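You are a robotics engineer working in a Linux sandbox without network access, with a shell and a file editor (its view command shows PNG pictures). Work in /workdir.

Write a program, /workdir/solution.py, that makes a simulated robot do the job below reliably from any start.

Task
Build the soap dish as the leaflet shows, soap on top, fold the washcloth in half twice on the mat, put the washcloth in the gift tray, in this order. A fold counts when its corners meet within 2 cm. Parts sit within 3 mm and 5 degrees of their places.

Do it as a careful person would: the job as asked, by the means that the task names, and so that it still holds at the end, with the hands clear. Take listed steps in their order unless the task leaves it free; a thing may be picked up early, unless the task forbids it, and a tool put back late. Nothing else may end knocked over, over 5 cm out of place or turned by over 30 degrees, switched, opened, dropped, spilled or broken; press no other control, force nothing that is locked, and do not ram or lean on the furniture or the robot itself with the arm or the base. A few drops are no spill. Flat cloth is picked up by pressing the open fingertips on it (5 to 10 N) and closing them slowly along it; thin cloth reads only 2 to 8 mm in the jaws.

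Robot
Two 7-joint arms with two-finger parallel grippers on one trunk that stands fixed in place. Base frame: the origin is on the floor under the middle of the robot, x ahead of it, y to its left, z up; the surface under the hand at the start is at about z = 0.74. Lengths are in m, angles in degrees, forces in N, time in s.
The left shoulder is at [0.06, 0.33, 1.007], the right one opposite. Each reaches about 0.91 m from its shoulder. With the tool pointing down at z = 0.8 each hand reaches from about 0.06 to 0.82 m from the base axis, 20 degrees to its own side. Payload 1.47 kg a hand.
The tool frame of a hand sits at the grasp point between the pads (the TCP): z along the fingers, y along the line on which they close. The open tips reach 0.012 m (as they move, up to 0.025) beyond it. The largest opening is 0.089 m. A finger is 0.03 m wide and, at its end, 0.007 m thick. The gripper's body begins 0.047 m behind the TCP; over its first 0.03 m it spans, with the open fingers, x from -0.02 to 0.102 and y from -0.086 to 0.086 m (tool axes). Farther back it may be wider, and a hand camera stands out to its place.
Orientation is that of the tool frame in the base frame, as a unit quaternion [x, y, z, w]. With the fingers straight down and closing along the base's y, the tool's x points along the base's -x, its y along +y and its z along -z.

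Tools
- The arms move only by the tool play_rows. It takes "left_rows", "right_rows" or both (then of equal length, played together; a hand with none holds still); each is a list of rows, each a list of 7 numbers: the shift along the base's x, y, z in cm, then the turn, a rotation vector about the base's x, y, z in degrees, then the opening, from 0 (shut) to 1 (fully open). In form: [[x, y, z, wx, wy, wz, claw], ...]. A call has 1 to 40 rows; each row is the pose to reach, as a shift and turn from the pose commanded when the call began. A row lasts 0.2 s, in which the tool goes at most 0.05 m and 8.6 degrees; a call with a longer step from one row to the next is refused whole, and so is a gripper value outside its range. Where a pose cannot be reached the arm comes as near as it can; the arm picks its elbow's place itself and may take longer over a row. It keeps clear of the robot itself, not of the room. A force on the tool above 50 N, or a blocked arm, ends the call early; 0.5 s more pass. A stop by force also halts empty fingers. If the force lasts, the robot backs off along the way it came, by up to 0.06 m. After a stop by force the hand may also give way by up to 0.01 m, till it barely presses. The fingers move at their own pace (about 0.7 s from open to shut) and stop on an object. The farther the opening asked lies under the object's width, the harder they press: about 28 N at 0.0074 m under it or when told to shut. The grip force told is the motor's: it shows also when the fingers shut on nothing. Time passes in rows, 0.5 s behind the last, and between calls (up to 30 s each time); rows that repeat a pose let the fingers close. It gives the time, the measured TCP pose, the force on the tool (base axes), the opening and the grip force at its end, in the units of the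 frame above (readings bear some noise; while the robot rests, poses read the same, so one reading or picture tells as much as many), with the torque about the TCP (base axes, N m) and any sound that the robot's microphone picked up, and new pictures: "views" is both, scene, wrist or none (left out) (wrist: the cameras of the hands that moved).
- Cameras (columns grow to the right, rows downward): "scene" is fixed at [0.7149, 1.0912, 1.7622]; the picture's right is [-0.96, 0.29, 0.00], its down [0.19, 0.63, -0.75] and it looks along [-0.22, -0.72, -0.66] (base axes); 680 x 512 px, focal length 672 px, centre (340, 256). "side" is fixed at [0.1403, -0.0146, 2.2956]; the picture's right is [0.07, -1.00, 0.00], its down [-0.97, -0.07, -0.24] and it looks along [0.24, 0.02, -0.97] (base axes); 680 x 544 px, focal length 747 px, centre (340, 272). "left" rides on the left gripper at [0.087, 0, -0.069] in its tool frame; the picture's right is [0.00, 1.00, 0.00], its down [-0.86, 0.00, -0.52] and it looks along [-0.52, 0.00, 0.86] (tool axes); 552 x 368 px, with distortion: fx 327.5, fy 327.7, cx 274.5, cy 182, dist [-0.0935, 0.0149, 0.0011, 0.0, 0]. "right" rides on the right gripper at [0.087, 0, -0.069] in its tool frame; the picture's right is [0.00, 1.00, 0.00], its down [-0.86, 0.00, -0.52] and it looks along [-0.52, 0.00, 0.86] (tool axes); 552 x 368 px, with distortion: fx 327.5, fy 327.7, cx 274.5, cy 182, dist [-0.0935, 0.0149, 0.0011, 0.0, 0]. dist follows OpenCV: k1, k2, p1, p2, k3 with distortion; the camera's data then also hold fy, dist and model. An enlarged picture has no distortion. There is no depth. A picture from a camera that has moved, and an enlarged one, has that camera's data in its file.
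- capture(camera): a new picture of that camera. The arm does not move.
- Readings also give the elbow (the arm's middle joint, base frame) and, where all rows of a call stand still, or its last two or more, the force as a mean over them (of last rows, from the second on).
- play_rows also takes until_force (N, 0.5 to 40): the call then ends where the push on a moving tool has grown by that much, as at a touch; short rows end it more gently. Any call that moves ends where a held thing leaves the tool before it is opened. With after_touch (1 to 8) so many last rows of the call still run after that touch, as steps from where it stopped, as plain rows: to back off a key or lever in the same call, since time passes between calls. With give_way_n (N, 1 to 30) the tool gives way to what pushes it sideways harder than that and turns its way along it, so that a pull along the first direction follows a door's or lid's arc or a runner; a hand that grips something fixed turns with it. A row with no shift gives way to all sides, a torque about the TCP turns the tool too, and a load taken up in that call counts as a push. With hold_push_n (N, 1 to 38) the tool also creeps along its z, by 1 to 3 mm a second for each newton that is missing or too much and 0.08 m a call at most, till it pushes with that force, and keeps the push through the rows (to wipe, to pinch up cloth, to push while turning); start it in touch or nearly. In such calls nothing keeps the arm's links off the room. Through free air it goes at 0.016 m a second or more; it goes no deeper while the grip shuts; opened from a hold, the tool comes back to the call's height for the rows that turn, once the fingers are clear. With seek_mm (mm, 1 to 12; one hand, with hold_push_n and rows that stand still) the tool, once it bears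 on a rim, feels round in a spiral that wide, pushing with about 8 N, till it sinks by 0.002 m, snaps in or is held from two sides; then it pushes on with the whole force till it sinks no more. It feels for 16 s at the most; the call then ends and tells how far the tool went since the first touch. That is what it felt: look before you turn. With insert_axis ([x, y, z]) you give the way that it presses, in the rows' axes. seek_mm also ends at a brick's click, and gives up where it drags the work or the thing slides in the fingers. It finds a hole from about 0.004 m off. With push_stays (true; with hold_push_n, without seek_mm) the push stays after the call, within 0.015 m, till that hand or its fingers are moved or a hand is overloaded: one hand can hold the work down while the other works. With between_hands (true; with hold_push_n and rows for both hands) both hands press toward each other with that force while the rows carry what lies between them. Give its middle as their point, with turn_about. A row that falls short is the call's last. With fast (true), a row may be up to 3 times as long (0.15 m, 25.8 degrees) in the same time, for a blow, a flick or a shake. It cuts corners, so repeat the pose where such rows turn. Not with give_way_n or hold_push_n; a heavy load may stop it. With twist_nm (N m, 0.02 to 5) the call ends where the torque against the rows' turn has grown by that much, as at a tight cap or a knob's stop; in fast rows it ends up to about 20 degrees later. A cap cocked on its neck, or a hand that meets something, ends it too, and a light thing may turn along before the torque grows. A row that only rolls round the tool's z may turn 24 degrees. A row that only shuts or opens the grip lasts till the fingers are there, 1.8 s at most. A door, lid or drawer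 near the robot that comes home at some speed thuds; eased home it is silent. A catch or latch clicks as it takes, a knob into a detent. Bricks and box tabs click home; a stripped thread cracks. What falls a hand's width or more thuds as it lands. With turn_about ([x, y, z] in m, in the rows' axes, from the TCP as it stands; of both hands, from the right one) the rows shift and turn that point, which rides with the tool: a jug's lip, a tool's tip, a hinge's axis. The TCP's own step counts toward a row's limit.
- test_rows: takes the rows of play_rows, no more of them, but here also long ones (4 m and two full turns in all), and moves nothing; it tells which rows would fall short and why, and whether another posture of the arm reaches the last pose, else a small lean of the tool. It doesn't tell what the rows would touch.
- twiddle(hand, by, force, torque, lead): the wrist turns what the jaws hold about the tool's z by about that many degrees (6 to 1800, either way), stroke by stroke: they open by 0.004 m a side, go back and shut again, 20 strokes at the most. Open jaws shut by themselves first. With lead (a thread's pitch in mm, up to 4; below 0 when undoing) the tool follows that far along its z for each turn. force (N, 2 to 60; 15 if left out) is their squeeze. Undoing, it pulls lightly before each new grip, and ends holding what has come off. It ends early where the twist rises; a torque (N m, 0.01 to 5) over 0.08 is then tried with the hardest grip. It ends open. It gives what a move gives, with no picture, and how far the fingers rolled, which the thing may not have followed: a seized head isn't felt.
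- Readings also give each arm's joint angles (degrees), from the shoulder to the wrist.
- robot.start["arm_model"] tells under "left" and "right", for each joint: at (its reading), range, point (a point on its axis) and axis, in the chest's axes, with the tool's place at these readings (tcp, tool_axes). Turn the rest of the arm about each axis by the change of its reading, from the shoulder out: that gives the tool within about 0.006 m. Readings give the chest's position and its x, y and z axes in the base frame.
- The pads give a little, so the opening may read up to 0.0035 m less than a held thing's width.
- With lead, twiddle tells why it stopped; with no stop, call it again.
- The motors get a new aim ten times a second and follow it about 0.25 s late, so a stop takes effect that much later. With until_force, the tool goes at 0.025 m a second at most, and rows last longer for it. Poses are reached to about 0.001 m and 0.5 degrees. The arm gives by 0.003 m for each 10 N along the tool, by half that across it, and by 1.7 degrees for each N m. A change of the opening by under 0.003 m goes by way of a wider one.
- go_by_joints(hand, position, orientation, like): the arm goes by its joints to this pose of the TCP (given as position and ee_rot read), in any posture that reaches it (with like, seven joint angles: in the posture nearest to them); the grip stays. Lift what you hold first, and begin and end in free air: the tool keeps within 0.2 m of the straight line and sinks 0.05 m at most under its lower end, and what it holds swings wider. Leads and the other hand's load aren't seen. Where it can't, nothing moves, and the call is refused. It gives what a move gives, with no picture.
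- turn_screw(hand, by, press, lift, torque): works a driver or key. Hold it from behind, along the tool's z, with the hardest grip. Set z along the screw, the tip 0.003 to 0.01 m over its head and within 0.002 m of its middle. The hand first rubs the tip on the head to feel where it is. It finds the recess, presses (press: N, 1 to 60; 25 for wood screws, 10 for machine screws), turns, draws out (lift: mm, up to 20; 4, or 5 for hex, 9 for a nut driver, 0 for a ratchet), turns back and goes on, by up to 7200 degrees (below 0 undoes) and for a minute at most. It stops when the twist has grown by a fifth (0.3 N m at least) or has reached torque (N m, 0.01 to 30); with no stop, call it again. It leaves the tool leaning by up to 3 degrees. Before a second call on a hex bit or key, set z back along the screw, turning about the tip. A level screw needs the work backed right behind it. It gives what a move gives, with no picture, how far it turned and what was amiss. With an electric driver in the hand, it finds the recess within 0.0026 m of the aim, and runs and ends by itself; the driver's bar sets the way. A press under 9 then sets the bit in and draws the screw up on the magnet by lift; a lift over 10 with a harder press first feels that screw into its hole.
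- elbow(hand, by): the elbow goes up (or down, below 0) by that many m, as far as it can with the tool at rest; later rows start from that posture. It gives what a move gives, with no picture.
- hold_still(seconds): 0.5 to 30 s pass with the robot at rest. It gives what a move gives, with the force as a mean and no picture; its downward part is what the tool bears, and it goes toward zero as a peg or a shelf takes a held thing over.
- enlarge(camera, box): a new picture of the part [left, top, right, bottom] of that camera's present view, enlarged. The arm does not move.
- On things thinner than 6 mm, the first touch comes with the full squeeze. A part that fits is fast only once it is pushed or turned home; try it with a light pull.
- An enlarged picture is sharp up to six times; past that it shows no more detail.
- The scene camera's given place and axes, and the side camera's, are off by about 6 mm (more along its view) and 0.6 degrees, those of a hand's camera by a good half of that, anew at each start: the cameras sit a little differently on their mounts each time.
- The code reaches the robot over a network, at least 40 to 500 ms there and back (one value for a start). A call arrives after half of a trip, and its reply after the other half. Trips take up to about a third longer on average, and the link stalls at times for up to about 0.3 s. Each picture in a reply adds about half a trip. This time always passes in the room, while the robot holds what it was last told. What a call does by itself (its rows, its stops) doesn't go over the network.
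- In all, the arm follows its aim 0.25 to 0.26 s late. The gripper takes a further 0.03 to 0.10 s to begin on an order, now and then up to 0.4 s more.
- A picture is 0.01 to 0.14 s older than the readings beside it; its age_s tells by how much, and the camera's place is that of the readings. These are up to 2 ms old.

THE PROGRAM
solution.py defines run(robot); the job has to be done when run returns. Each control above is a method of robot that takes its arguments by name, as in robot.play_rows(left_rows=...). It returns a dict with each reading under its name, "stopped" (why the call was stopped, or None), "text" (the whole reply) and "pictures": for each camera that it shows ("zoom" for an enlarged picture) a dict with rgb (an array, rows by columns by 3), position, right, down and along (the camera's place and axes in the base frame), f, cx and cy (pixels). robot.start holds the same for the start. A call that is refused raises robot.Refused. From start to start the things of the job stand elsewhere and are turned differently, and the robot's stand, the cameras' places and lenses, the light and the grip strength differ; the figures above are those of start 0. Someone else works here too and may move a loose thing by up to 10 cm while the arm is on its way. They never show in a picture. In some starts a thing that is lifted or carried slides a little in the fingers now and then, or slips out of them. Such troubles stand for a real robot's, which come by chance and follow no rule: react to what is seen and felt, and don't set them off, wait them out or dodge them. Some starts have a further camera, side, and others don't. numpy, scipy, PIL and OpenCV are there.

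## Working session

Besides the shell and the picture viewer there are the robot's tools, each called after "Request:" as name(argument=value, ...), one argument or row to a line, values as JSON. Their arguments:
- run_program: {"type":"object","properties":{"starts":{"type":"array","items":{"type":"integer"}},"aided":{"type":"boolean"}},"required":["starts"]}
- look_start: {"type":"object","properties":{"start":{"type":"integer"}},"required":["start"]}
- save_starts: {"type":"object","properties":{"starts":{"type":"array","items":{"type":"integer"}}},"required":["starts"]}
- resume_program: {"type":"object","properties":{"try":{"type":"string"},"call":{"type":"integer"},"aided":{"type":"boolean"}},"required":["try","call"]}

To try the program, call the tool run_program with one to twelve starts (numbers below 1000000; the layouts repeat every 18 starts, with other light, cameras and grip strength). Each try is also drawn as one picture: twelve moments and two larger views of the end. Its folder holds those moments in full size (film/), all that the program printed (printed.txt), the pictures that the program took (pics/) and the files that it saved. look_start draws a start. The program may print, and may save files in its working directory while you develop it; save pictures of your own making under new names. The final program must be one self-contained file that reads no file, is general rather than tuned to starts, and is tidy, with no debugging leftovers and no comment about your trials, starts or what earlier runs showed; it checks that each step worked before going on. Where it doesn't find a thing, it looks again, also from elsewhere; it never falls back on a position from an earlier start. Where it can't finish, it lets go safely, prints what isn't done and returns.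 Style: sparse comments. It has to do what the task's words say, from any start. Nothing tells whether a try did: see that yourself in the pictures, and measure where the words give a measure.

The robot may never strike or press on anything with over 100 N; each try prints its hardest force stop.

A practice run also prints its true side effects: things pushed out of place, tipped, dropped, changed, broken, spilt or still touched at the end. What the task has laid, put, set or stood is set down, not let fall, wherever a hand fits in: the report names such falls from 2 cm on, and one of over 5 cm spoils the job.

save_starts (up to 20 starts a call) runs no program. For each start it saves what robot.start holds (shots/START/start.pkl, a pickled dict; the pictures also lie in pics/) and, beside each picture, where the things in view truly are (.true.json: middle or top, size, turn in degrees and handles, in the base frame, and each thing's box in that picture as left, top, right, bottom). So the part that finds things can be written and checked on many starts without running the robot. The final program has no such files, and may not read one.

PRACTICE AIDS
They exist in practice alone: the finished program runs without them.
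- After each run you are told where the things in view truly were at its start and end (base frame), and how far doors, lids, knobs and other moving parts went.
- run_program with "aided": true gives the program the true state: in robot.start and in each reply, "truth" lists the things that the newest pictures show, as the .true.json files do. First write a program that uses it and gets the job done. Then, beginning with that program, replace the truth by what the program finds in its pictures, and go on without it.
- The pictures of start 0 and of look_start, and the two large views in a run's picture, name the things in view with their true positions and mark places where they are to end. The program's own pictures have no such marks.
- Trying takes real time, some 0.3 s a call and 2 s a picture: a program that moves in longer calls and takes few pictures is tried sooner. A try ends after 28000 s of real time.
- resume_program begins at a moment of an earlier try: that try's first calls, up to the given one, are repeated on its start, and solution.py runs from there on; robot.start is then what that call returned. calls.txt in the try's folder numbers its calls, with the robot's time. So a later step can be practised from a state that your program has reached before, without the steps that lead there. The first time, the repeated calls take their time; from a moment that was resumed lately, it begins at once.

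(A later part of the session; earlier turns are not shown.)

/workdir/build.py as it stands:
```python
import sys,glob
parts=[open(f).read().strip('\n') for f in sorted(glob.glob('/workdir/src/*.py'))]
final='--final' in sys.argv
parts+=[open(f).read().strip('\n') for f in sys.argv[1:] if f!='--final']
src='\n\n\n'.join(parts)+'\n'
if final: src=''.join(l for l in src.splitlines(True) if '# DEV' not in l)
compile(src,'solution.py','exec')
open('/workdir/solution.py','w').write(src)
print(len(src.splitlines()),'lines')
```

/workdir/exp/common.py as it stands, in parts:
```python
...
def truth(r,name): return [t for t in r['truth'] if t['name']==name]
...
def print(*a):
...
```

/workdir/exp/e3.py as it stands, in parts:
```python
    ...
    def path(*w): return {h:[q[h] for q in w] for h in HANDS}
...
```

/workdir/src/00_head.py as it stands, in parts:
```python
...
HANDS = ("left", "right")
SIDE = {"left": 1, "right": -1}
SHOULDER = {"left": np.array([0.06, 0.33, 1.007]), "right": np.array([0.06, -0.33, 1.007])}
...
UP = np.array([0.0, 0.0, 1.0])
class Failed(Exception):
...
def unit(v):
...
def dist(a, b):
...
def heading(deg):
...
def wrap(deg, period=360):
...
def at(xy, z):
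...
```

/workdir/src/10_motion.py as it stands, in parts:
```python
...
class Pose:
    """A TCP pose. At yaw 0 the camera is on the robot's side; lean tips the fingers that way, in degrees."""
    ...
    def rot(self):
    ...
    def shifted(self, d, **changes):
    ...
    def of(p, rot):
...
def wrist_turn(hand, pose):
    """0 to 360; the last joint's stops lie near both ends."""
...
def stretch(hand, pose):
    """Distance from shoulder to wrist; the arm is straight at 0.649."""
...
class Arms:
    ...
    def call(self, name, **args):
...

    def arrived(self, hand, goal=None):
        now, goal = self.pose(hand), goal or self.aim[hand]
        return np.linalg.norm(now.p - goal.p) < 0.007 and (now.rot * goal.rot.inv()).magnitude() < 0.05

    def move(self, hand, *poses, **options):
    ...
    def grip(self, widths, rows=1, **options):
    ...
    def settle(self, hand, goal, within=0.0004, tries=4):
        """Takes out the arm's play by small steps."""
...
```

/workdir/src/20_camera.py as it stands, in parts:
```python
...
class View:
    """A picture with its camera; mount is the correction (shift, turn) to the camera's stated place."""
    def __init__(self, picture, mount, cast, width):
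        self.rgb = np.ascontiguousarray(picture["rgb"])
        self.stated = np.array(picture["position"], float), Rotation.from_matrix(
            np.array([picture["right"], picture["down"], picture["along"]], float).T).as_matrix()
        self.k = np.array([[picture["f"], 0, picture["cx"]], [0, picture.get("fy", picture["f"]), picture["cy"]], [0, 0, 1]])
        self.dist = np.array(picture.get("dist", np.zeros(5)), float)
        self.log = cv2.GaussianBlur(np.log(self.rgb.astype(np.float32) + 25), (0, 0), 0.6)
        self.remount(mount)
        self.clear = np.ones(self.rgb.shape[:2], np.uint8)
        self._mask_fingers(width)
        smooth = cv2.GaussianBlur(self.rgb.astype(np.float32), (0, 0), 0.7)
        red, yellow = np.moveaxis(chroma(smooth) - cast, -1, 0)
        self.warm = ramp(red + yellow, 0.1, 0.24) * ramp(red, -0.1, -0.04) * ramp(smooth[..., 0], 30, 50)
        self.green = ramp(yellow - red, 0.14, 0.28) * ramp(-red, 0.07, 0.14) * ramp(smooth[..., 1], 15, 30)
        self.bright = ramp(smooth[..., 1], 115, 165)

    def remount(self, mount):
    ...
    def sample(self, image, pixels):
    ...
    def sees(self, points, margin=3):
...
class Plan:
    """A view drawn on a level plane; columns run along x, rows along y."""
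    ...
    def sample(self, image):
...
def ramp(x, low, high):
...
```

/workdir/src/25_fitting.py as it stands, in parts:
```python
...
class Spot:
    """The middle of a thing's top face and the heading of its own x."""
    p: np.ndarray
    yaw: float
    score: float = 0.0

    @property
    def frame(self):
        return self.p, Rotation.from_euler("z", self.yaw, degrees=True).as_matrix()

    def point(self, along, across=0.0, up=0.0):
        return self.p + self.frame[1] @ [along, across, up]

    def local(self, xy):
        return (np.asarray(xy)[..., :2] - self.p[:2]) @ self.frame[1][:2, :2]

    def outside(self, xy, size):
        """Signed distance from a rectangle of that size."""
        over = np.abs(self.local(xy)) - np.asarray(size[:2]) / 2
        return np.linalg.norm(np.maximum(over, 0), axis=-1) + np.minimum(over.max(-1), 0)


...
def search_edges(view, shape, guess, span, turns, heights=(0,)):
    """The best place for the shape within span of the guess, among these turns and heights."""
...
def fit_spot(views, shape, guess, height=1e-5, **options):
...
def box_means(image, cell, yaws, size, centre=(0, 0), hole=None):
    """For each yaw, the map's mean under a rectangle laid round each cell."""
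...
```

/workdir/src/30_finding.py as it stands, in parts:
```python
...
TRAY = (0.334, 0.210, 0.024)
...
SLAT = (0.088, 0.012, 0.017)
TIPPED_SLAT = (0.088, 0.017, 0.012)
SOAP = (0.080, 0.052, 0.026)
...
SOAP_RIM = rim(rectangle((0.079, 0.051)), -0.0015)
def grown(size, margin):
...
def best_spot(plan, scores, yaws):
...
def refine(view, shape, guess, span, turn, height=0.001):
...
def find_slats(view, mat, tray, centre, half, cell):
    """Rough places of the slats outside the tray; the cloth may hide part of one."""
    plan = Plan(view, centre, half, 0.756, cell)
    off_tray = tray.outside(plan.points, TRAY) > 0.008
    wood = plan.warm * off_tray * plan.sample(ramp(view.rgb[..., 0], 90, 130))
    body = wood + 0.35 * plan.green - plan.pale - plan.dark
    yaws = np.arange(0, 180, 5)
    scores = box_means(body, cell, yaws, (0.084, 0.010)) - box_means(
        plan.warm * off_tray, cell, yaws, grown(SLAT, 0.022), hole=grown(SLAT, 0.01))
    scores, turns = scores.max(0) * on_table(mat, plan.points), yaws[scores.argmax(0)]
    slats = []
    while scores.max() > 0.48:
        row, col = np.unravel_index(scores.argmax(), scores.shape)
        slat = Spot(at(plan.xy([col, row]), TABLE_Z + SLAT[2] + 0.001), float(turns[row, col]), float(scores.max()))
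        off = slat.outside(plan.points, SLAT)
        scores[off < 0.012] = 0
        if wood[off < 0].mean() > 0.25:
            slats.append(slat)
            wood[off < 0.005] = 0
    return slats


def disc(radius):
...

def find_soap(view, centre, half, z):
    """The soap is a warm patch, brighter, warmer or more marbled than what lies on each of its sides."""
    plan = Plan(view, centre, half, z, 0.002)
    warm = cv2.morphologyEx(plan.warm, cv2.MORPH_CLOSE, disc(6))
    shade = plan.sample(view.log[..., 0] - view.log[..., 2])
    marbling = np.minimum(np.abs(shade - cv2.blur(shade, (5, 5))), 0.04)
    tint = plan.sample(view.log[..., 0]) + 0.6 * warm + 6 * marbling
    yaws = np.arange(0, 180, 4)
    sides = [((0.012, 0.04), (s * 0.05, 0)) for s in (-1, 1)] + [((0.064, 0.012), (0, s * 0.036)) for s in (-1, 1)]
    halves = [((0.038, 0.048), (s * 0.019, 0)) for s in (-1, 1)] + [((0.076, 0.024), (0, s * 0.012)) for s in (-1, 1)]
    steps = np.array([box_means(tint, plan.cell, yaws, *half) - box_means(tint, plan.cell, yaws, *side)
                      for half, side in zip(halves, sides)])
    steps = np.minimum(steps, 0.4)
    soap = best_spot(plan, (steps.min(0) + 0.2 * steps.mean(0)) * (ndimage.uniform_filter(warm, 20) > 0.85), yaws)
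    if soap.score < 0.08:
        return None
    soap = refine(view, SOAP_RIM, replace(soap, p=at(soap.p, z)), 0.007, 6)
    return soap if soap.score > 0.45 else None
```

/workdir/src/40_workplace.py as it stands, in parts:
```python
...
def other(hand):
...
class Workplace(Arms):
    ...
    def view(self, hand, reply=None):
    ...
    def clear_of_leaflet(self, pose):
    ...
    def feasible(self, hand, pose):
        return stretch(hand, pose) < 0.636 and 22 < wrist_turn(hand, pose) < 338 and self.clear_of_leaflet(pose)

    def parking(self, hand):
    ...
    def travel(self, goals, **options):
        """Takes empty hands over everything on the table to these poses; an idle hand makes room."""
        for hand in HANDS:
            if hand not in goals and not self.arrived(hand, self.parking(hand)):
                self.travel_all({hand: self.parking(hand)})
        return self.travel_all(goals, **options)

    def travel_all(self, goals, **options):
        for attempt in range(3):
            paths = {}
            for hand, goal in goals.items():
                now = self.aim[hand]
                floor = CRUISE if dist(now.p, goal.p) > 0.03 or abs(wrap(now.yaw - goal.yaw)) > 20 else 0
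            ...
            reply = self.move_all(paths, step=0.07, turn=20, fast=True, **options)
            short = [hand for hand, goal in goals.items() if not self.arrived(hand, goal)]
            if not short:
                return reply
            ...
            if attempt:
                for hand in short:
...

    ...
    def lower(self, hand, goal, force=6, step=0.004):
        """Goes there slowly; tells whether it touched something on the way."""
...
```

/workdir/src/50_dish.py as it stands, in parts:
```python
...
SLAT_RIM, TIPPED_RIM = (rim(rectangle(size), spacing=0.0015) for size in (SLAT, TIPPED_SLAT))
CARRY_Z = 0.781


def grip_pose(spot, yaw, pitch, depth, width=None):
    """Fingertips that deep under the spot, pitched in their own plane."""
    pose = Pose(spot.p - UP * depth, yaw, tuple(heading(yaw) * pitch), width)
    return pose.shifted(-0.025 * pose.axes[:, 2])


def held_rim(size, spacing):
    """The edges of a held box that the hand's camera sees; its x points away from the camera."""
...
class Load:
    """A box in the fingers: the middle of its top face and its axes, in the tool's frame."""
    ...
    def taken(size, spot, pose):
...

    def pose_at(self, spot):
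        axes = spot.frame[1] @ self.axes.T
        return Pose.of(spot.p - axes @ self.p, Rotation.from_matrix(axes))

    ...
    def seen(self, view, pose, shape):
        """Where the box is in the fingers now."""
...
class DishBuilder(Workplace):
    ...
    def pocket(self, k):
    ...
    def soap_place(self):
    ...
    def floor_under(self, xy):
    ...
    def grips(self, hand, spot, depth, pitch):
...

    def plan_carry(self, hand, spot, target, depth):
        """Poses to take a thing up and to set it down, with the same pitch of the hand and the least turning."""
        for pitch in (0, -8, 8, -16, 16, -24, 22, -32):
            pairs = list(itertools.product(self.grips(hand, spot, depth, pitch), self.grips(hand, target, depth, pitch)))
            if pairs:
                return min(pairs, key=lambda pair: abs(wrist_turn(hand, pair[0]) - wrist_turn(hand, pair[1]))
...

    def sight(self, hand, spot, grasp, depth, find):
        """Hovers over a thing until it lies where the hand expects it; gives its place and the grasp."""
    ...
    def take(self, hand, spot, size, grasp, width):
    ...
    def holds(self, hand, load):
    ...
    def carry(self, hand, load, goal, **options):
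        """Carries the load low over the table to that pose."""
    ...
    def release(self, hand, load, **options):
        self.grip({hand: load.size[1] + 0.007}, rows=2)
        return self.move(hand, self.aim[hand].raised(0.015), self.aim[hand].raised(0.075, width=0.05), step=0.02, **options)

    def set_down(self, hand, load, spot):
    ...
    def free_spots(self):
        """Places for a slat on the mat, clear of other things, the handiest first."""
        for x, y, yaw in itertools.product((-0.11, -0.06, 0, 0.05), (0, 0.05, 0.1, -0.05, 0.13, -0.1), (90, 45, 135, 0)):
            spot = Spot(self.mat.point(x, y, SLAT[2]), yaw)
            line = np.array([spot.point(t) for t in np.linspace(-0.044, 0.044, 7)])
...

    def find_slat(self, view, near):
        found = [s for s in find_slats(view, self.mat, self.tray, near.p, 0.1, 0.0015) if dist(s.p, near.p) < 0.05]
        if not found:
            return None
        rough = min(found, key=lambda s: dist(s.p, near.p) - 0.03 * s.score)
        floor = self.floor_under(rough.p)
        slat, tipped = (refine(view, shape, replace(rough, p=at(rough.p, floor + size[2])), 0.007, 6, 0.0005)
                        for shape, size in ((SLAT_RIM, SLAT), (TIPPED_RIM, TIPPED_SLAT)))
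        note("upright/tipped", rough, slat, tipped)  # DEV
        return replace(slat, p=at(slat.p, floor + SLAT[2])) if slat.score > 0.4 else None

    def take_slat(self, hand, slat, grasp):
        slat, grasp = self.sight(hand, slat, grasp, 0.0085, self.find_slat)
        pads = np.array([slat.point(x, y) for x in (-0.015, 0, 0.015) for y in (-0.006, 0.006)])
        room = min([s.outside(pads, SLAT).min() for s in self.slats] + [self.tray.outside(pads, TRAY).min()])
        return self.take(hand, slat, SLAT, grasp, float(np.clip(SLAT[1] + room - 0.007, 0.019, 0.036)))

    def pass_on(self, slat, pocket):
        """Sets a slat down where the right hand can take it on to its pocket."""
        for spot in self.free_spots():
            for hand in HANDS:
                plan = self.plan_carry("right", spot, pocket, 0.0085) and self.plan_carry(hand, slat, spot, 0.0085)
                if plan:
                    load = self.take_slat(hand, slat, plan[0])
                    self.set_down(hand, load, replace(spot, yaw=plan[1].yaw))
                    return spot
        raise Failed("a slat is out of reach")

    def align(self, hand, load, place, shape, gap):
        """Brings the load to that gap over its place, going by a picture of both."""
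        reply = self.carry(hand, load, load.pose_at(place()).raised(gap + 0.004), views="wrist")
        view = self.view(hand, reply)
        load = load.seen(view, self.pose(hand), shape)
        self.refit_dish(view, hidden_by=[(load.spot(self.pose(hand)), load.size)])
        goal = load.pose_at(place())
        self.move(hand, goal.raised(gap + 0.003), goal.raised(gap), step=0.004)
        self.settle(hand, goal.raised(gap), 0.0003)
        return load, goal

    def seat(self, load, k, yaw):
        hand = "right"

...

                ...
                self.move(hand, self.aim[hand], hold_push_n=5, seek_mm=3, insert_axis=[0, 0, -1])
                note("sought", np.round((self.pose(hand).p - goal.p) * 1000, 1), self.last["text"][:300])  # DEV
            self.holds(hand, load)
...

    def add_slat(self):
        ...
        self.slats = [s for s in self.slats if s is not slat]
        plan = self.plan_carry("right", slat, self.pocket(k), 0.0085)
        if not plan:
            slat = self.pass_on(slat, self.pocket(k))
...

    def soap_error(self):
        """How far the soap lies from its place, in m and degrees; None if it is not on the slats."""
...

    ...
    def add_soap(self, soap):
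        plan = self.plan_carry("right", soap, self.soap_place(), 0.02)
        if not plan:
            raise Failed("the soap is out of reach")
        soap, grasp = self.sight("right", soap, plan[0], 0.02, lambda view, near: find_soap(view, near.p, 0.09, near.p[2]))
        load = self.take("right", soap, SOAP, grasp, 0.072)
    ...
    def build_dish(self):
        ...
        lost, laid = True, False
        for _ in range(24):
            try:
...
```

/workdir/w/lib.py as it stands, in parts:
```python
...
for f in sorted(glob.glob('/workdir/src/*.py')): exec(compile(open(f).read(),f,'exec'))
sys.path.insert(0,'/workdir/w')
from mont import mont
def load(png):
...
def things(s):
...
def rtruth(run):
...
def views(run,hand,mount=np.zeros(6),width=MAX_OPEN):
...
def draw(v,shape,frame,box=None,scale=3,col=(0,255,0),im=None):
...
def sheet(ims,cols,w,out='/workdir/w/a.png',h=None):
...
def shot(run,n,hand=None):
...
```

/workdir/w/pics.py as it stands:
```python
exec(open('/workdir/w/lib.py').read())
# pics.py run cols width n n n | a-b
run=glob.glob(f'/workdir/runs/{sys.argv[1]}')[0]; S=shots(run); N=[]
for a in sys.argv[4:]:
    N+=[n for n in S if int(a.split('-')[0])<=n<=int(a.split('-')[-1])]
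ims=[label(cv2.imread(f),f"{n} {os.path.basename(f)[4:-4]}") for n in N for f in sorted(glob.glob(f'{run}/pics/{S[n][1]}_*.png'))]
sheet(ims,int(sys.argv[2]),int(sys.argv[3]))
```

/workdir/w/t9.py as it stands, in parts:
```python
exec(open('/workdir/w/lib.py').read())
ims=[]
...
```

View /workdir/w/a.png

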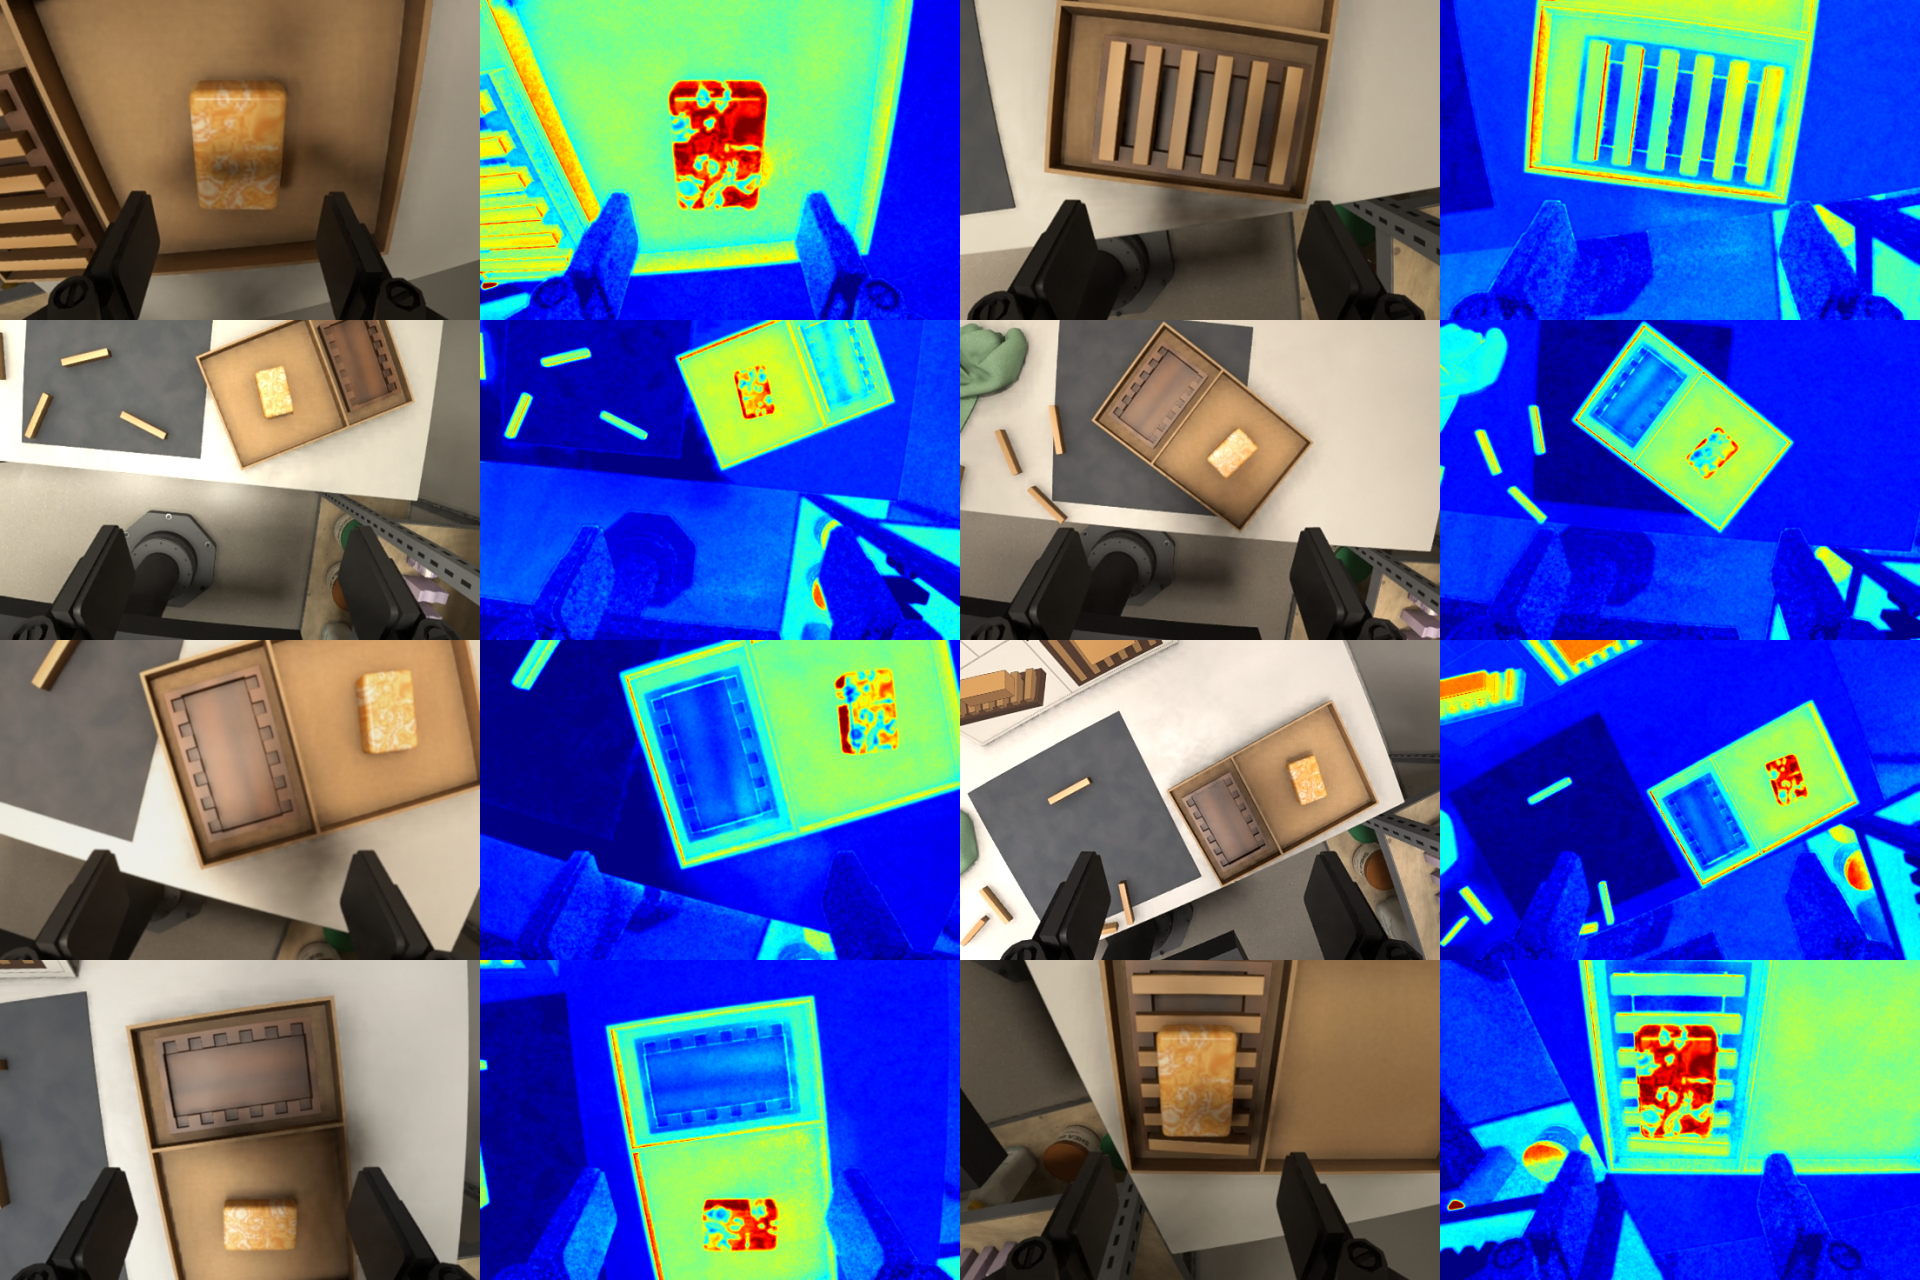

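```bash
cd /workdir && python3 - <<'E'
def sub(p,*pairs):
    s=open(p).read()
    for a,b in pairs:
        assert s.count(a)==1,(p,a,s.count(a)); s=s.replace(a,b)
    open(p,'w').write(s)
def cut(p,a,b,new):
    s=open(p).read(); i=s.index(a); j=s.index(b,i) if b else len(s); open(p,'w').write(s[:i]+new+s[j:])
open('w/ed.py','w').write('''def sub(p,*pairs):
    p='/workdir/src/'+p if '/' not in p else p
    s=open(p).read()
    for a,b in pairs:
        assert s.count(a)==1,(p,a,s.count(a)); s=s.replace(a,b)
    open(p,'w').write(s)
def cut(p,a,b,new):
    p='/workdir/src/'+p if '/' not in p else p
    s=open(p).read(); i=s.index(a); j=s.index(b,i) if b else len(s); open(p,'w').write(s[:i]+new+s[j:])
''')
cut('src/30_finding.py','def find_soap',None,'''def find_soap(view, centre, half, z):
    """The soap is yellower than the wood, or brighter where it glares, and wider than a slat."""
    plan = Plan(view, centre, half, z, 0.0015)
    wood = plan.warm > 0.9
    if wood.sum() < 500:
        return None
    yellow, level = plan.sample(view.yellow), plan.sample(view.log[..., 1])
    soapy = (yellow > min(np.median(yellow[wood]), 0.3) + 0.14) | (level > np.median(level[wood]) + 0.18)
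    soapy = soapy * (cv2.morphologyEx(plan.warm, cv2.MORPH_CLOSE, disc(8)) > 0.5)
    soapy = cv2.morphologyEx(cv2.morphologyEx(np.float32(soapy), cv2.MORPH_CLOSE, disc(2)), cv2.MORPH_OPEN, disc(1))
    strong = np.float32(yellow > min(np.median(yellow[wood]), 0.3) + 0.14)
    yaws = np.arange(0, 180, 5)
    scores = box_means(soapy + strong, plan.cell, yaws, SOAP) - box_means(
        soapy + strong, plan.cell, yaws, grown(SOAP, 0.014), hole=grown(SOAP, 0.005))
    soap = best_spot(plan, scores, yaws)
    note("soap rough", soap)  # DEV
    if soap.score < 0.55:
        return None
    soap = refine(view, SOAP_RIM, soap, 0.009, 9)
    return soap if soap.score > 0.4 else None
''')
sub('src/20_camera.py',("        self.bright = ramp(smooth[..., 1], 115, 165)\n","        self.bright, self.yellow = ramp(smooth[..., 1], 115, 165), yellow\n"))
s=open('w/lib.py').read().replace("sys.path.insert","note=lambda *a: None\nsys.path.insert",1); open('w/lib.py','w').write(s)
E
cat > w/t11.py <<'E'
exec(open('/workdir/w/lib.py').read())
def note(t,s): print(f'({s.score:.2f})',end=' ')
def test(name,v,c,truth,z):
    so=find_soap(v,c,0.12,z)
    print(name, 'NONE' if so is None else (np.round((so.p-truth['centre'])*1000)[:2], round(wrap(so.yaw-truth['yaw'],180),1), round(so.score,2)),end=' | ')
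for run in sorted(glob.glob('runs/026_*')):
    T=rtruth(run); t=T['orange soap'][0]; c=np.array(t['centre'])
    for k,v in enumerate(views(run,'right')[1:]):
        if v.sees(c[None],40)[0]: test(run[14:]+'.'+str(k),v,c+[.01,.01,0],t,c[2]+.013)
    print()
t=things(0)['orange soap'][0]
for n in(252,253,254): test(n,shot('runs/027_start0',n),t['centre'],t,.77)
print()
for n in(260,261,262): test(n,shot('runs/027_start0',n),[.444,-.39],t,.796)
test(109,View(load('runs/003_start0/pics/109_right.png'),np.zeros(6),np.array([.05,.1]),.07),[.452,-.382],{'centre':[.452,-.382,0],'yaw':75},.796)
E
python3 w/t11.py | sed 's/array//g; s/np.float64//g'
```

```text
(1.01) 1.0 (([-1., -1.]), (0.3), 0.8) | (1.34) 1.1 (([-2.,  0.]), (0.2), 0.84) | 
(1.56) 11.0 (([3., 3.]), (0.2), 0.93) | (1.08) 11.1 (([5., 3.]), (0.5), 0.92) | 
(1.06) 12.0 (([-1.,  5.]), (1.3), 0.62) | (1.18) 12.1 (([0., 1.]), (-0.2), 0.86) | 
(1.53) 14.1 (([-3., -0.]), (0.4), 0.67) | 
(1.34) 16.0 (([2., 4.]), (-0.4), 0.73) | (0.63) 16.1 NONE | (1.46) 16.2 (([1., 5.]), (0.0), 0.7) | 
(1.41) 2.0 (([ 3., -0.]), (-0.2), 0.88) | (1.08) 2.1 (([ 2., -2.]), (-0.2), 0.89) | (1.05) 2.2 (([ 3., -2.]), (-0.2), 0.77) | 
(1.52) 3.0 (([-2.,  2.]), (0.6), 0.89) | (1.12) 3.1 (([-2.,  1.]), (-0.3), 0.73) | (1.53) 3.2 (([-2.,  1.]), (0.3), 0.77) | 
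(1.02) 4.0 (([ 4., -0.]), (0.5), 0.82) | (1.18) 4.1 (([ 3., -4.]), (-0.8), 0.86) | (1.03) 4.2 (([ 5., -1.]), (-0.0), 0.77) | (1.02) 4.4 NONE | 
(1.14) 5.0 (([-1.,  1.]), (0.1), 0.84) | (1.19) 5.1 (([-1., -3.]), (0.3), 0.76) | 
(1.28) 6.0 (([-1.,  1.]), (-0.1), 0.78) | (1.41) 6.1 (([-3., -2.]), (-0.8), 0.86) | (1.30) 6.3 NONE | 
(1.39) 7.0 (([ 2., -5.]), (0.7), 0.86) | (1.09) 7.1 (([-2., -4.]), (0.7), 0.92) | (1.13) 7.2 (([ -3., -27.]), (0.5), 0.48) | 
(0.96) 9.0 (([ 1., -0.]), (0.7), 0.81) | (0.73) 9.1 (([ 1., -1.]), (0.4), 0.86) | (1.11) 9.2 (([1., 1.]), (0.5), 0.8) | 
(1.19) 252 NONE | (1.23) 253 (([1., 0.]), (-0.3), 0.78) | (1.40) 254 (([ 1., -0.]), (-0.5), 0.77) | 
(0.66) 260 (([-162.,   62.]), (-83.7), 0.52) | (0.68) 261 (([-163.,   62.]), (-83.7), 0.52) | (0.84) 262 (([-115.,   93.]), (-82.8), 0.71) | (1.33) 109 (([1., 3.]), (-0.2), 0.83) | 
```

```bash
cd /workdir && python3 - <<'E'
exec(open('w/ed.py').read())
cut('30_finding.py','    yellow, level =',None,'''    yellow, level = plan.sample(view.yellow), plan.sample(view.log[..., 1])
    orange = yellow > min(np.median(yellow[wood]), 0.3) + 0.14
    soapy = (orange | (level > np.median(level[wood]) + 0.18)) & (cv2.morphologyEx(plan.warm, cv2.MORPH_CLOSE, disc(8)) > 0.5)
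    soapy = cv2.morphologyEx(cv2.morphologyEx(np.float32(soapy), cv2.MORPH_CLOSE, disc(3)), cv2.MORPH_OPEN, disc(6))
    soapy += cv2.morphologyEx(np.float32(orange), cv2.MORPH_CLOSE, disc(10)) * soapy
    yaws = np.arange(0, 180, 5)
    soap = best_spot(plan, box_means(soapy, plan.cell, yaws, SOAP) - 0.7 * box_means(
        soapy, plan.cell, yaws, grown(SOAP, 0.014), hole=grown(SOAP, 0.005)), yaws)
    note("soap rough", soap)  # DEV
    if soap.score < 0.75:
        return None
    soap = fit_spot([view], SOAP_RIM, search_edges(view, SOAP_RIM, soap, 0.012, np.arange(-24, 25, 3)), 0.001)[0]
    return soap if soap.score > 0.5 else None
''')
E
python3 w/t11.py | sed 's/array//g; s/np.float64//g'
```

```text
(0.99) 1.0 (([-1., -1.]), (0.3), 0.8) | (1.72) 1.1 (([-2.,  0.]), (0.2), 0.84) | 
(1.87) 11.0 (([3., 3.]), (0.2), 0.92) | (1.10) 11.1 (([5., 3.]), (0.5), 0.92) | 
(1.08) 12.0 (([-1.,  5.]), (1.3), 0.62) | (1.20) 12.1 (([0., 1.]), (-0.2), 0.86) | 
(1.90) 14.1 (([-3.,  0.]), (0.9), 0.69) | 
(1.57) 16.0 (([2., 4.]), (-1.0), 0.75) | (0.96) 16.1 NONE | (1.87) 16.2 (([1., 5.]), (0.0), 0.7) | 
(1.84) 2.0 (([ 3., -0.]), (-0.2), 0.88) | (1.08) 2.1 (([ 2., -2.]), (0.0), 0.89) | (1.35) 2.2 (([ 3., -2.]), (-0.2), 0.77) | 
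(1.89) 3.0 (([-2.,  2.]), (0.5), 0.89) | (1.15) 3.1 (([-2.,  1.]), (-0.3), 0.73) | (1.91) 3.2 (([-2.,  1.]), (0.3), 0.77) | 
(1.00) 4.0 (([ 4., -0.]), (0.5), 0.82) | (1.19) 4.1 (([ 3., -4.]), (-0.7), 0.86) | (1.07) 4.2 (([ 5., -1.]), (0.0), 0.77) | (1.17) 4.4 NONE | 
(1.23) 5.0 (([-1.,  1.]), (0.1), 0.84) | (1.22) 5.1 (([-1., -3.]), (0.3), 0.76) | 
(1.85) 6.0 (([-1.,  1.]), (-0.0), 0.74) | (1.67) 6.1 (([-3., -2.]), (-0.8), 0.86) | (1.63) 6.3 (([-3.,  4.]), (-1.2), 0.69) | 
(1.85) 7.0 (([ 2., -5.]), (0.6), 0.86) | (1.09) 7.1 (([-2., -4.]), (0.7), 0.92) | (1.44) 7.2 NONE | 
(0.95) 9.0 (([ 1., -0.]), (0.7), 0.81) | (0.89) 9.1 NONE | (1.41) 9.2 (([1., 1.]), (0.5), 0.78) | 
(1.43) 252 NONE | (1.40) 253 (([1., 0.]), (-0.3), 0.78) | (1.76) 254 (([ 1., -0.]), (-0.5), 0.77) | 
(0.00) 260 NONE | (0.33) 261 NONE | (1.21) 262 NONE | (1.85) 109 (([1., 3.]), (-0.2), 0.82) | 
```

```bash
cd /workdir && cat > w/t9.py <<'E'
exec(open('/workdir/w/lib.py').read())
ims=[]; R=[]
def note(t,s): R.append(s)
for v,t in[(shot('runs/027_start0',252),things(0))]+[(views(f'runs/026_start{s}','right')[k+1],rtruth(f'runs/026_start{s}')) for s,k in((7,2),(9,1),(4,4))]:
    c=np.array(t['orange soap'][0]['centre']); find_soap(v,c,.12,c[2]+.013); g=R[-1]
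    s=search_edges(v,SOAP_RIM,g,0.012,np.arange(-24,25,3)); f=fit_spot([v],SOAP_RIM,s,.001)[0]; print(g,s,f)
    im=draw(v,SOAP_RIM,g.frame,None,4,(255,0,0)); ims+=[draw(v,SOAP_RIM,f.frame,60,4,im=im)]
sheet(ims,4,480)
E
python3 w/t9.py
```

```text
Spot(p=array([ 0.5075, -0.474 ,  0.77  ]), yaw=170.0, score=1.4267206192016602) Spot(p=array([ 0.50572656, -0.47311328,  0.77      ]), yaw=np.float64(164.0), score=0.36762261390686035) Spot(p=array([ 0.50523358, -0.47288755,  0.76999995]), yaw=np.float64(164.23167114763365), score=0.40571704506874084)
Spot(p=array([ 0.481 , -0.4025,  0.771 ]), yaw=85.0, score=1.4422367811203003) Spot(p=array([ 0.47405942, -0.39060187,  0.771     ]), yaw=np.float64(79.0), score=0.4589882493019104) Spot(p=array([ 0.47408215, -0.39032743,  0.77095294]), yaw=np.float64(78.56080612251252), score=0.5036465525627136)
Spot(p=array([ 0.5625, -0.2475,  0.771 ]), yaw=10.0, score=0.853420615196228) Spot(p=array([ 0.5749011 , -0.25458634,  0.771     ]), yaw=np.float64(31.0), score=0.405771404504776) Spot(p=array([ 0.57627727, -0.25600526,  0.77098851]), yaw=np.float64(32.25237140029732), score=0.39344221353530884)
Spot(p=array([ 0.5125, -0.3335,  0.771 ]), yaw=120.0, score=1.155279517173767) Spot(p=array([ 0.52117982, -0.32771345,  0.771     ]), yaw=np.float64(129.0), score=0.41830408573150635) Spot(p=array([ 0.52078348, -0.32790772,  0.77099348]), yaw=np.float64(128.53385161252618), score=0.48682713508605957)
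```

View /workdir/w/a.png

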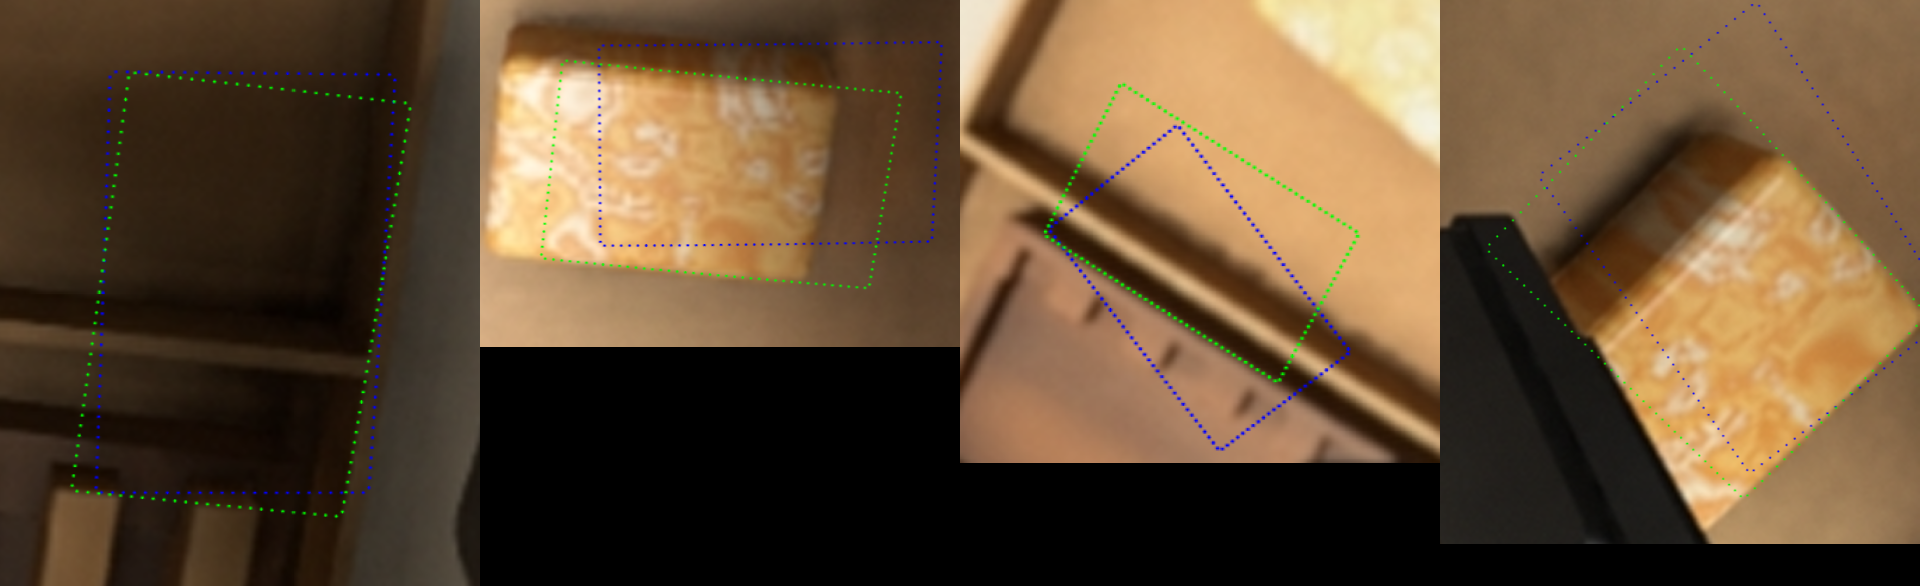

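```bash
cd /workdir && python3 - <<'E'
exec(open('w/ed.py').read())
sub('20_camera.py',("        self.bright, self.yellow = ramp(smooth[..., 1], 115, 165), yellow\n","        self.bright = ramp(smooth[..., 1], 115, 165)\n"))
sub('30_finding.py',('''    yellow, level = plan.sample(view.yellow), plan.sample(view.log[..., 1])
    orange = yellow > min(np.median(yellow[wood]), 0.3) + 0.14
''','''    yellow, level = plan.sample(view.log[..., 1] - view.log[..., 2]), plan.sample(view.log[..., 1])
    orange = yellow > np.median(yellow[wood]) + 0.12 if wood.sum() * plan.cell ** 2 > 0.011 else wood
'''))
sub('10_motion.py',('''    def arrived(self, hand, goal=None):
        now, goal = self.pose(hand), goal or self.aim[hand]
        return np.linalg.norm(now.p - goal.p) < 0.007 and (now.rot * goal.rot.inv()).magnitude() < 0.05
''','''    def arrived(self, hand, goal=None, within=0.009):
        now, goal = self.pose(hand), goal or self.aim[hand]
        return np.linalg.norm(now.p - goal.p) < within and (now.rot * goal.rot.inv()).magnitude() < 6 * within

    def raise_elbow(self, hand):
        """Brings the elbow back up where it has swung far to one side."""
        pose = self.pose(hand)
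        line = unit(pose.p - 0.247 * pose.axes[:, 2] - SHOULDER[hand])
        elbow, up = (unit(v - line * (v @ line)) for v in (self.last[hand + "_elbow"] - SHOULDER[hand], UP))
        if elbow @ up < math.cos(math.radians(38)):
            self.call("elbow", hand=hand, by=0.15)
            note("elbow", hand, math.degrees(math.acos(elbow @ up)), self.last[hand + "_joint angles"])  # DEV
'''))
sub('40_workplace.py',('''        for attempt in range(3):
            paths = {}
''','''        for hand in goals:
            self.raise_elbow(hand)
        for attempt in range(3):
            paths = {}
'''),("not self.arrived(hand, self.parking(hand))","not self.arrived(hand, self.parking(hand), 0.03)"),
("if not self.arrived(hand, goal)]","if not self.arrived(hand, goal, 0.03 if goal.p[2] > 0.9 else 0.009)]"),
('''        return stretch(hand, pose) < 0.636 and 22 < wrist_turn(hand, pose) < 338 and self.clear_of_leaflet(pose)
''','''        return (stretch(hand, pose) < 0.636 and 22 < wrist_turn(hand, pose) < 338
                and SIDE[hand] * pose.p[1] > -0.3 and self.clear_of_leaflet(pose))
'''))
sub('50_dish.py',('''    pose = Pose(spot.p - UP * depth, yaw,''','''    pose = Pose(spot.p - UP * (depth - 0.011 * abs(math.sin(math.radians(pitch)))), yaw,'''),
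('''    def pose_at(self, spot):
        axes = spot.frame[1] @ self.axes.T
''','''    def pose_at(self, spot, roll=0):
        axes = spot.frame[1] @ Rotation.from_euler("x", roll, degrees=True).as_matrix() @ self.axes.T
'''),
("self.grip({hand: load.size[1] + 0.007}, rows=2)","self.grip({hand: load.size[1] + 0.0045}, rows=2)"),
('''    def plan_carry(self, hand, spot, target, depth):
        """Poses to take a thing up and to set it down, with the same pitch of the hand and the least turning."""
        for pitch in (0, -8, 8, -16, 16, -24, 22, -32):
            pairs = list(itertools.product(self.grips(hand, spot, depth, pitch), self.grips(hand, target, depth, pitch)))
''','''    def least_pitch(self, hand, spot, depth):
        return next((abs(pitch) for pitch in PITCHES if self.grips(hand, spot, depth, pitch)), 99)

    def plan_carry(self, hand, spot, target, depth, most=99):
        """Poses to take a thing up and to set it down, with the same pitch of the hand and the least turning."""
        for pitch in (pitch for pitch in PITCHES if abs(pitch) <= most):
            pairs = list(itertools.product(self.grips(hand, spot, depth, pitch), self.grips(hand, target, depth, pitch)))
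'''),
("CARRY_Z = 0.781\n","CARRY_Z = 0.781\nPITCHES = (0, -8, 8, -16, 16, -22, 22, -30, -38)\nSLAT_GRIP, TIPPED_GRIP, SOAP_GRIP = 0.0085, 0.007, 0.02\n"),
)
cut('50_dish.py','    def find_slat(self','    def align(','''    def find_slat(self, view, near):
        """The slat nearest to that place, upright or tipped on its side."""
        found = [s for s in find_slats(view, self.mat, self.tray, near.p, 0.1, 0.0015) if dist(s.p, near.p) < 0.05]
        if not found:
            return None
        rough = min(found, key=lambda s: dist(s.p, near.p) - 0.03 * s.score)
        floor = self.floor_under(rough.p)
        upright, tipped = (replace(refine(view, shape, replace(rough, p=at(rough.p, floor + size[2])), 0.007, 6, 0.0003), size=size)
                           for shape, size in ((SLAT_RIM, SLAT), (TIPPED_RIM, TIPPED_SLAT)))
        note("upright/tipped", rough, upright, tipped)  # DEV
        slat = tipped if tipped.score > upright.score + 0.05 else upright
        return slat if slat.score > 0.4 else None

    def take_slat(self, hand, slat, grasp):
        pads = np.array([slat.point(x + slat.local(grasp.p)[0], y * slat.size[1]) for x in (-0.015, 0, 0.015) for y in (-0.5, 0.5)])
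        room = min([s.outside(pads, SLAT).min() for s in self.slats] + [abs(self.tray.outside(pads, TRAY)).min()])
        return self.take(hand, slat, slat.size, grasp, slat.size[1] + float(np.clip(room - 0.007, 0.007, 0.024)))

    def stand_up(self, hand, slat, grasp):
        """Passes a tipped slat by its ends to the other hand, which is at a right angle; gives that hand's load."""
        grasp = grasp.shifted(at(heading(grasp.yaw) * -0.022, 0))
        load = self.take_slat(hand, slat, grasp)
        taker, middle = other(hand), Spot(np.array([0.5, np.clip(self.mat.p[1], -0.1, 0.05), 0.808]), 180)
        self.carry(hand, load, load.pose_at(middle))
        self.move(hand, load.pose_at(middle, SIDE[hand] * 45), step=0.02)
        self.holds(hand, load)
        load = load.seen(self.view(hand), self.pose(hand), held_rim(TIPPED_SLAT, 0.0007))
        top, axes = load.frame(self.pose(hand))
        centre = top - axes[:, 2] * TIPPED_SLAT[2] / 2
        axes = axes @ Rotation.from_euler("x", -SIDE[hand] * 90, degrees=True).as_matrix()
        passed = Load.taken(SLAT, Spot(np.zeros(3), 180), grip_pose(Spot(np.array([-0.023, 0, 0]), 180), 180, 0, SLAT_GRIP))
        tool = axes @ passed.axes.T
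        meet = replace(Pose.of(centre + axes[:, 2] * SLAT[2] / 2 - tool @ passed.p, Rotation.from_matrix(tool)), width=0.03)
        self.travel_all({taker: meet.shifted(-0.06 * tool[:, 2])})
        if self.lower(taker, meet):
            raise Failed("the hands met badly")
        self.settle(taker, meet, 0.0007, 2)
        self.move(taker, *[replace(self.aim[taker], width=w) for w in (0.02, 0.014, 0.008, 0, 0)])
        self.holds(taker, passed)
        self.grip({hand: 0.03}, rows=2)
        self.move(hand, self.aim[hand].shifted(-0.07 * self.aim[hand].axes[:, 2]), step=0.015)
        self.travel_all({hand: self.parking(hand)})
        self.move(taker, passed.pose_at(middle), step=0.02)
        return taker, passed.seen(self.view(taker), self.pose(taker), held_rim(SLAT, 0.0007))

    def pass_on(self, hand, load, pocket):
        """Sets the slat down where the right hand can take it on to its pocket."""
        for spot in self.free_spots():
            if self.plan_carry("right", spot, pocket, SLAT_GRIP, self.least_pitch("right", pocket, SLAT_GRIP)):
                ways = [way for way in (spot, replace(spot, yaw=spot.yaw + 180)) if self.feasible(hand, load.pose_at(way))]
                if ways:
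                    self.set_down(hand, load, min(ways, key=lambda way: abs(wrist_turn(hand, load.pose_at(way)) - 180)))
                    return spot
        raise Failed("there is no room to pass a slat on")

    def fetch(self, slat, pocket):
        """Gets the slat into the right hand, by way of the mat where need be; gives the load and its heading."""
        for _ in range(4):
            plan = slat.size == SLAT and self.plan_carry("right", slat, pocket, SLAT_GRIP, self.least_pitch("right", pocket, SLAT_GRIP))
            depth = SLAT_GRIP if slat.size == SLAT else TIPPED_GRIP
            hand = "right" if plan else min(HANDS, key=lambda h: self.least_pitch(h, slat, depth) + dist(slat.p, SHOULDER[h]))
            grasps = plan or self.plan_carry(hand, slat, slat, depth)
            if not grasps:
                raise Failed("a slat is out of reach")
            size, (slat, grasp) = slat.size, self.sight(hand, slat, grasps[0], depth, self.find_slat)
            if slat.size != size:
                continue
            if plan:
                return self.take_slat(hand, slat, grasp), plan[1].yaw
            hand, load = (hand, self.take_slat(hand, slat, grasp)) if size == SLAT else self.stand_up(hand, slat, grasp)
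            slat = self.pass_on(hand, load, pocket)
        raise Failed("a slat does not get to the right hand")

''')
cut('50_dish.py','        plan = self.plan_carry("right", slat, self.pocket(k), 0.0085)\n        if not plan','    def soap_error','''        self.seat(k, *self.fetch(slat, self.pocket(k)))

''')
sub('50_dish.py',("def seat(self, load, k, yaw)","def seat(self, k, load, yaw)"),("self.soap_place(), 0.02)","self.soap_place(), SOAP_GRIP)"),("plan[0], 0.02,","plan[0], SOAP_GRIP,"),
("spot = Spot(self.mat.point(x, y, SLAT[2]), yaw)","spot = Spot(self.mat.point(x, y, SLAT[2]), yaw, size=SLAT)"),
('self.last["text"][:300]','self.last["text"][-250:]'))
sub('30_finding.py',("float(turns[row, col]), float(scores.max()))","float(turns[row, col]), float(scores.max()), SLAT)"))
sub('25_fitting.py',("    score: float = 0.0\n","    score: float = 0.0\n    size: tuple = None\n"))
sub('50_dish.py',("for _ in range(24):","for _ in range(16):"))
E
python3 w/t11.py | sed 's/array//g; s/np.float64//g' | grep -o "[0-9.]* NONE\|([0-9.]*) 26[012]" | tr '\n' ' '; python3 build.py exp/dev.py exp/d1.py
```

```text
16.1 NONE 4.4 NONE 9.1 NONE (0.00) 260  NONE (0.00) 261  NONE (0.59) 262  NONE 1255 lines
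```

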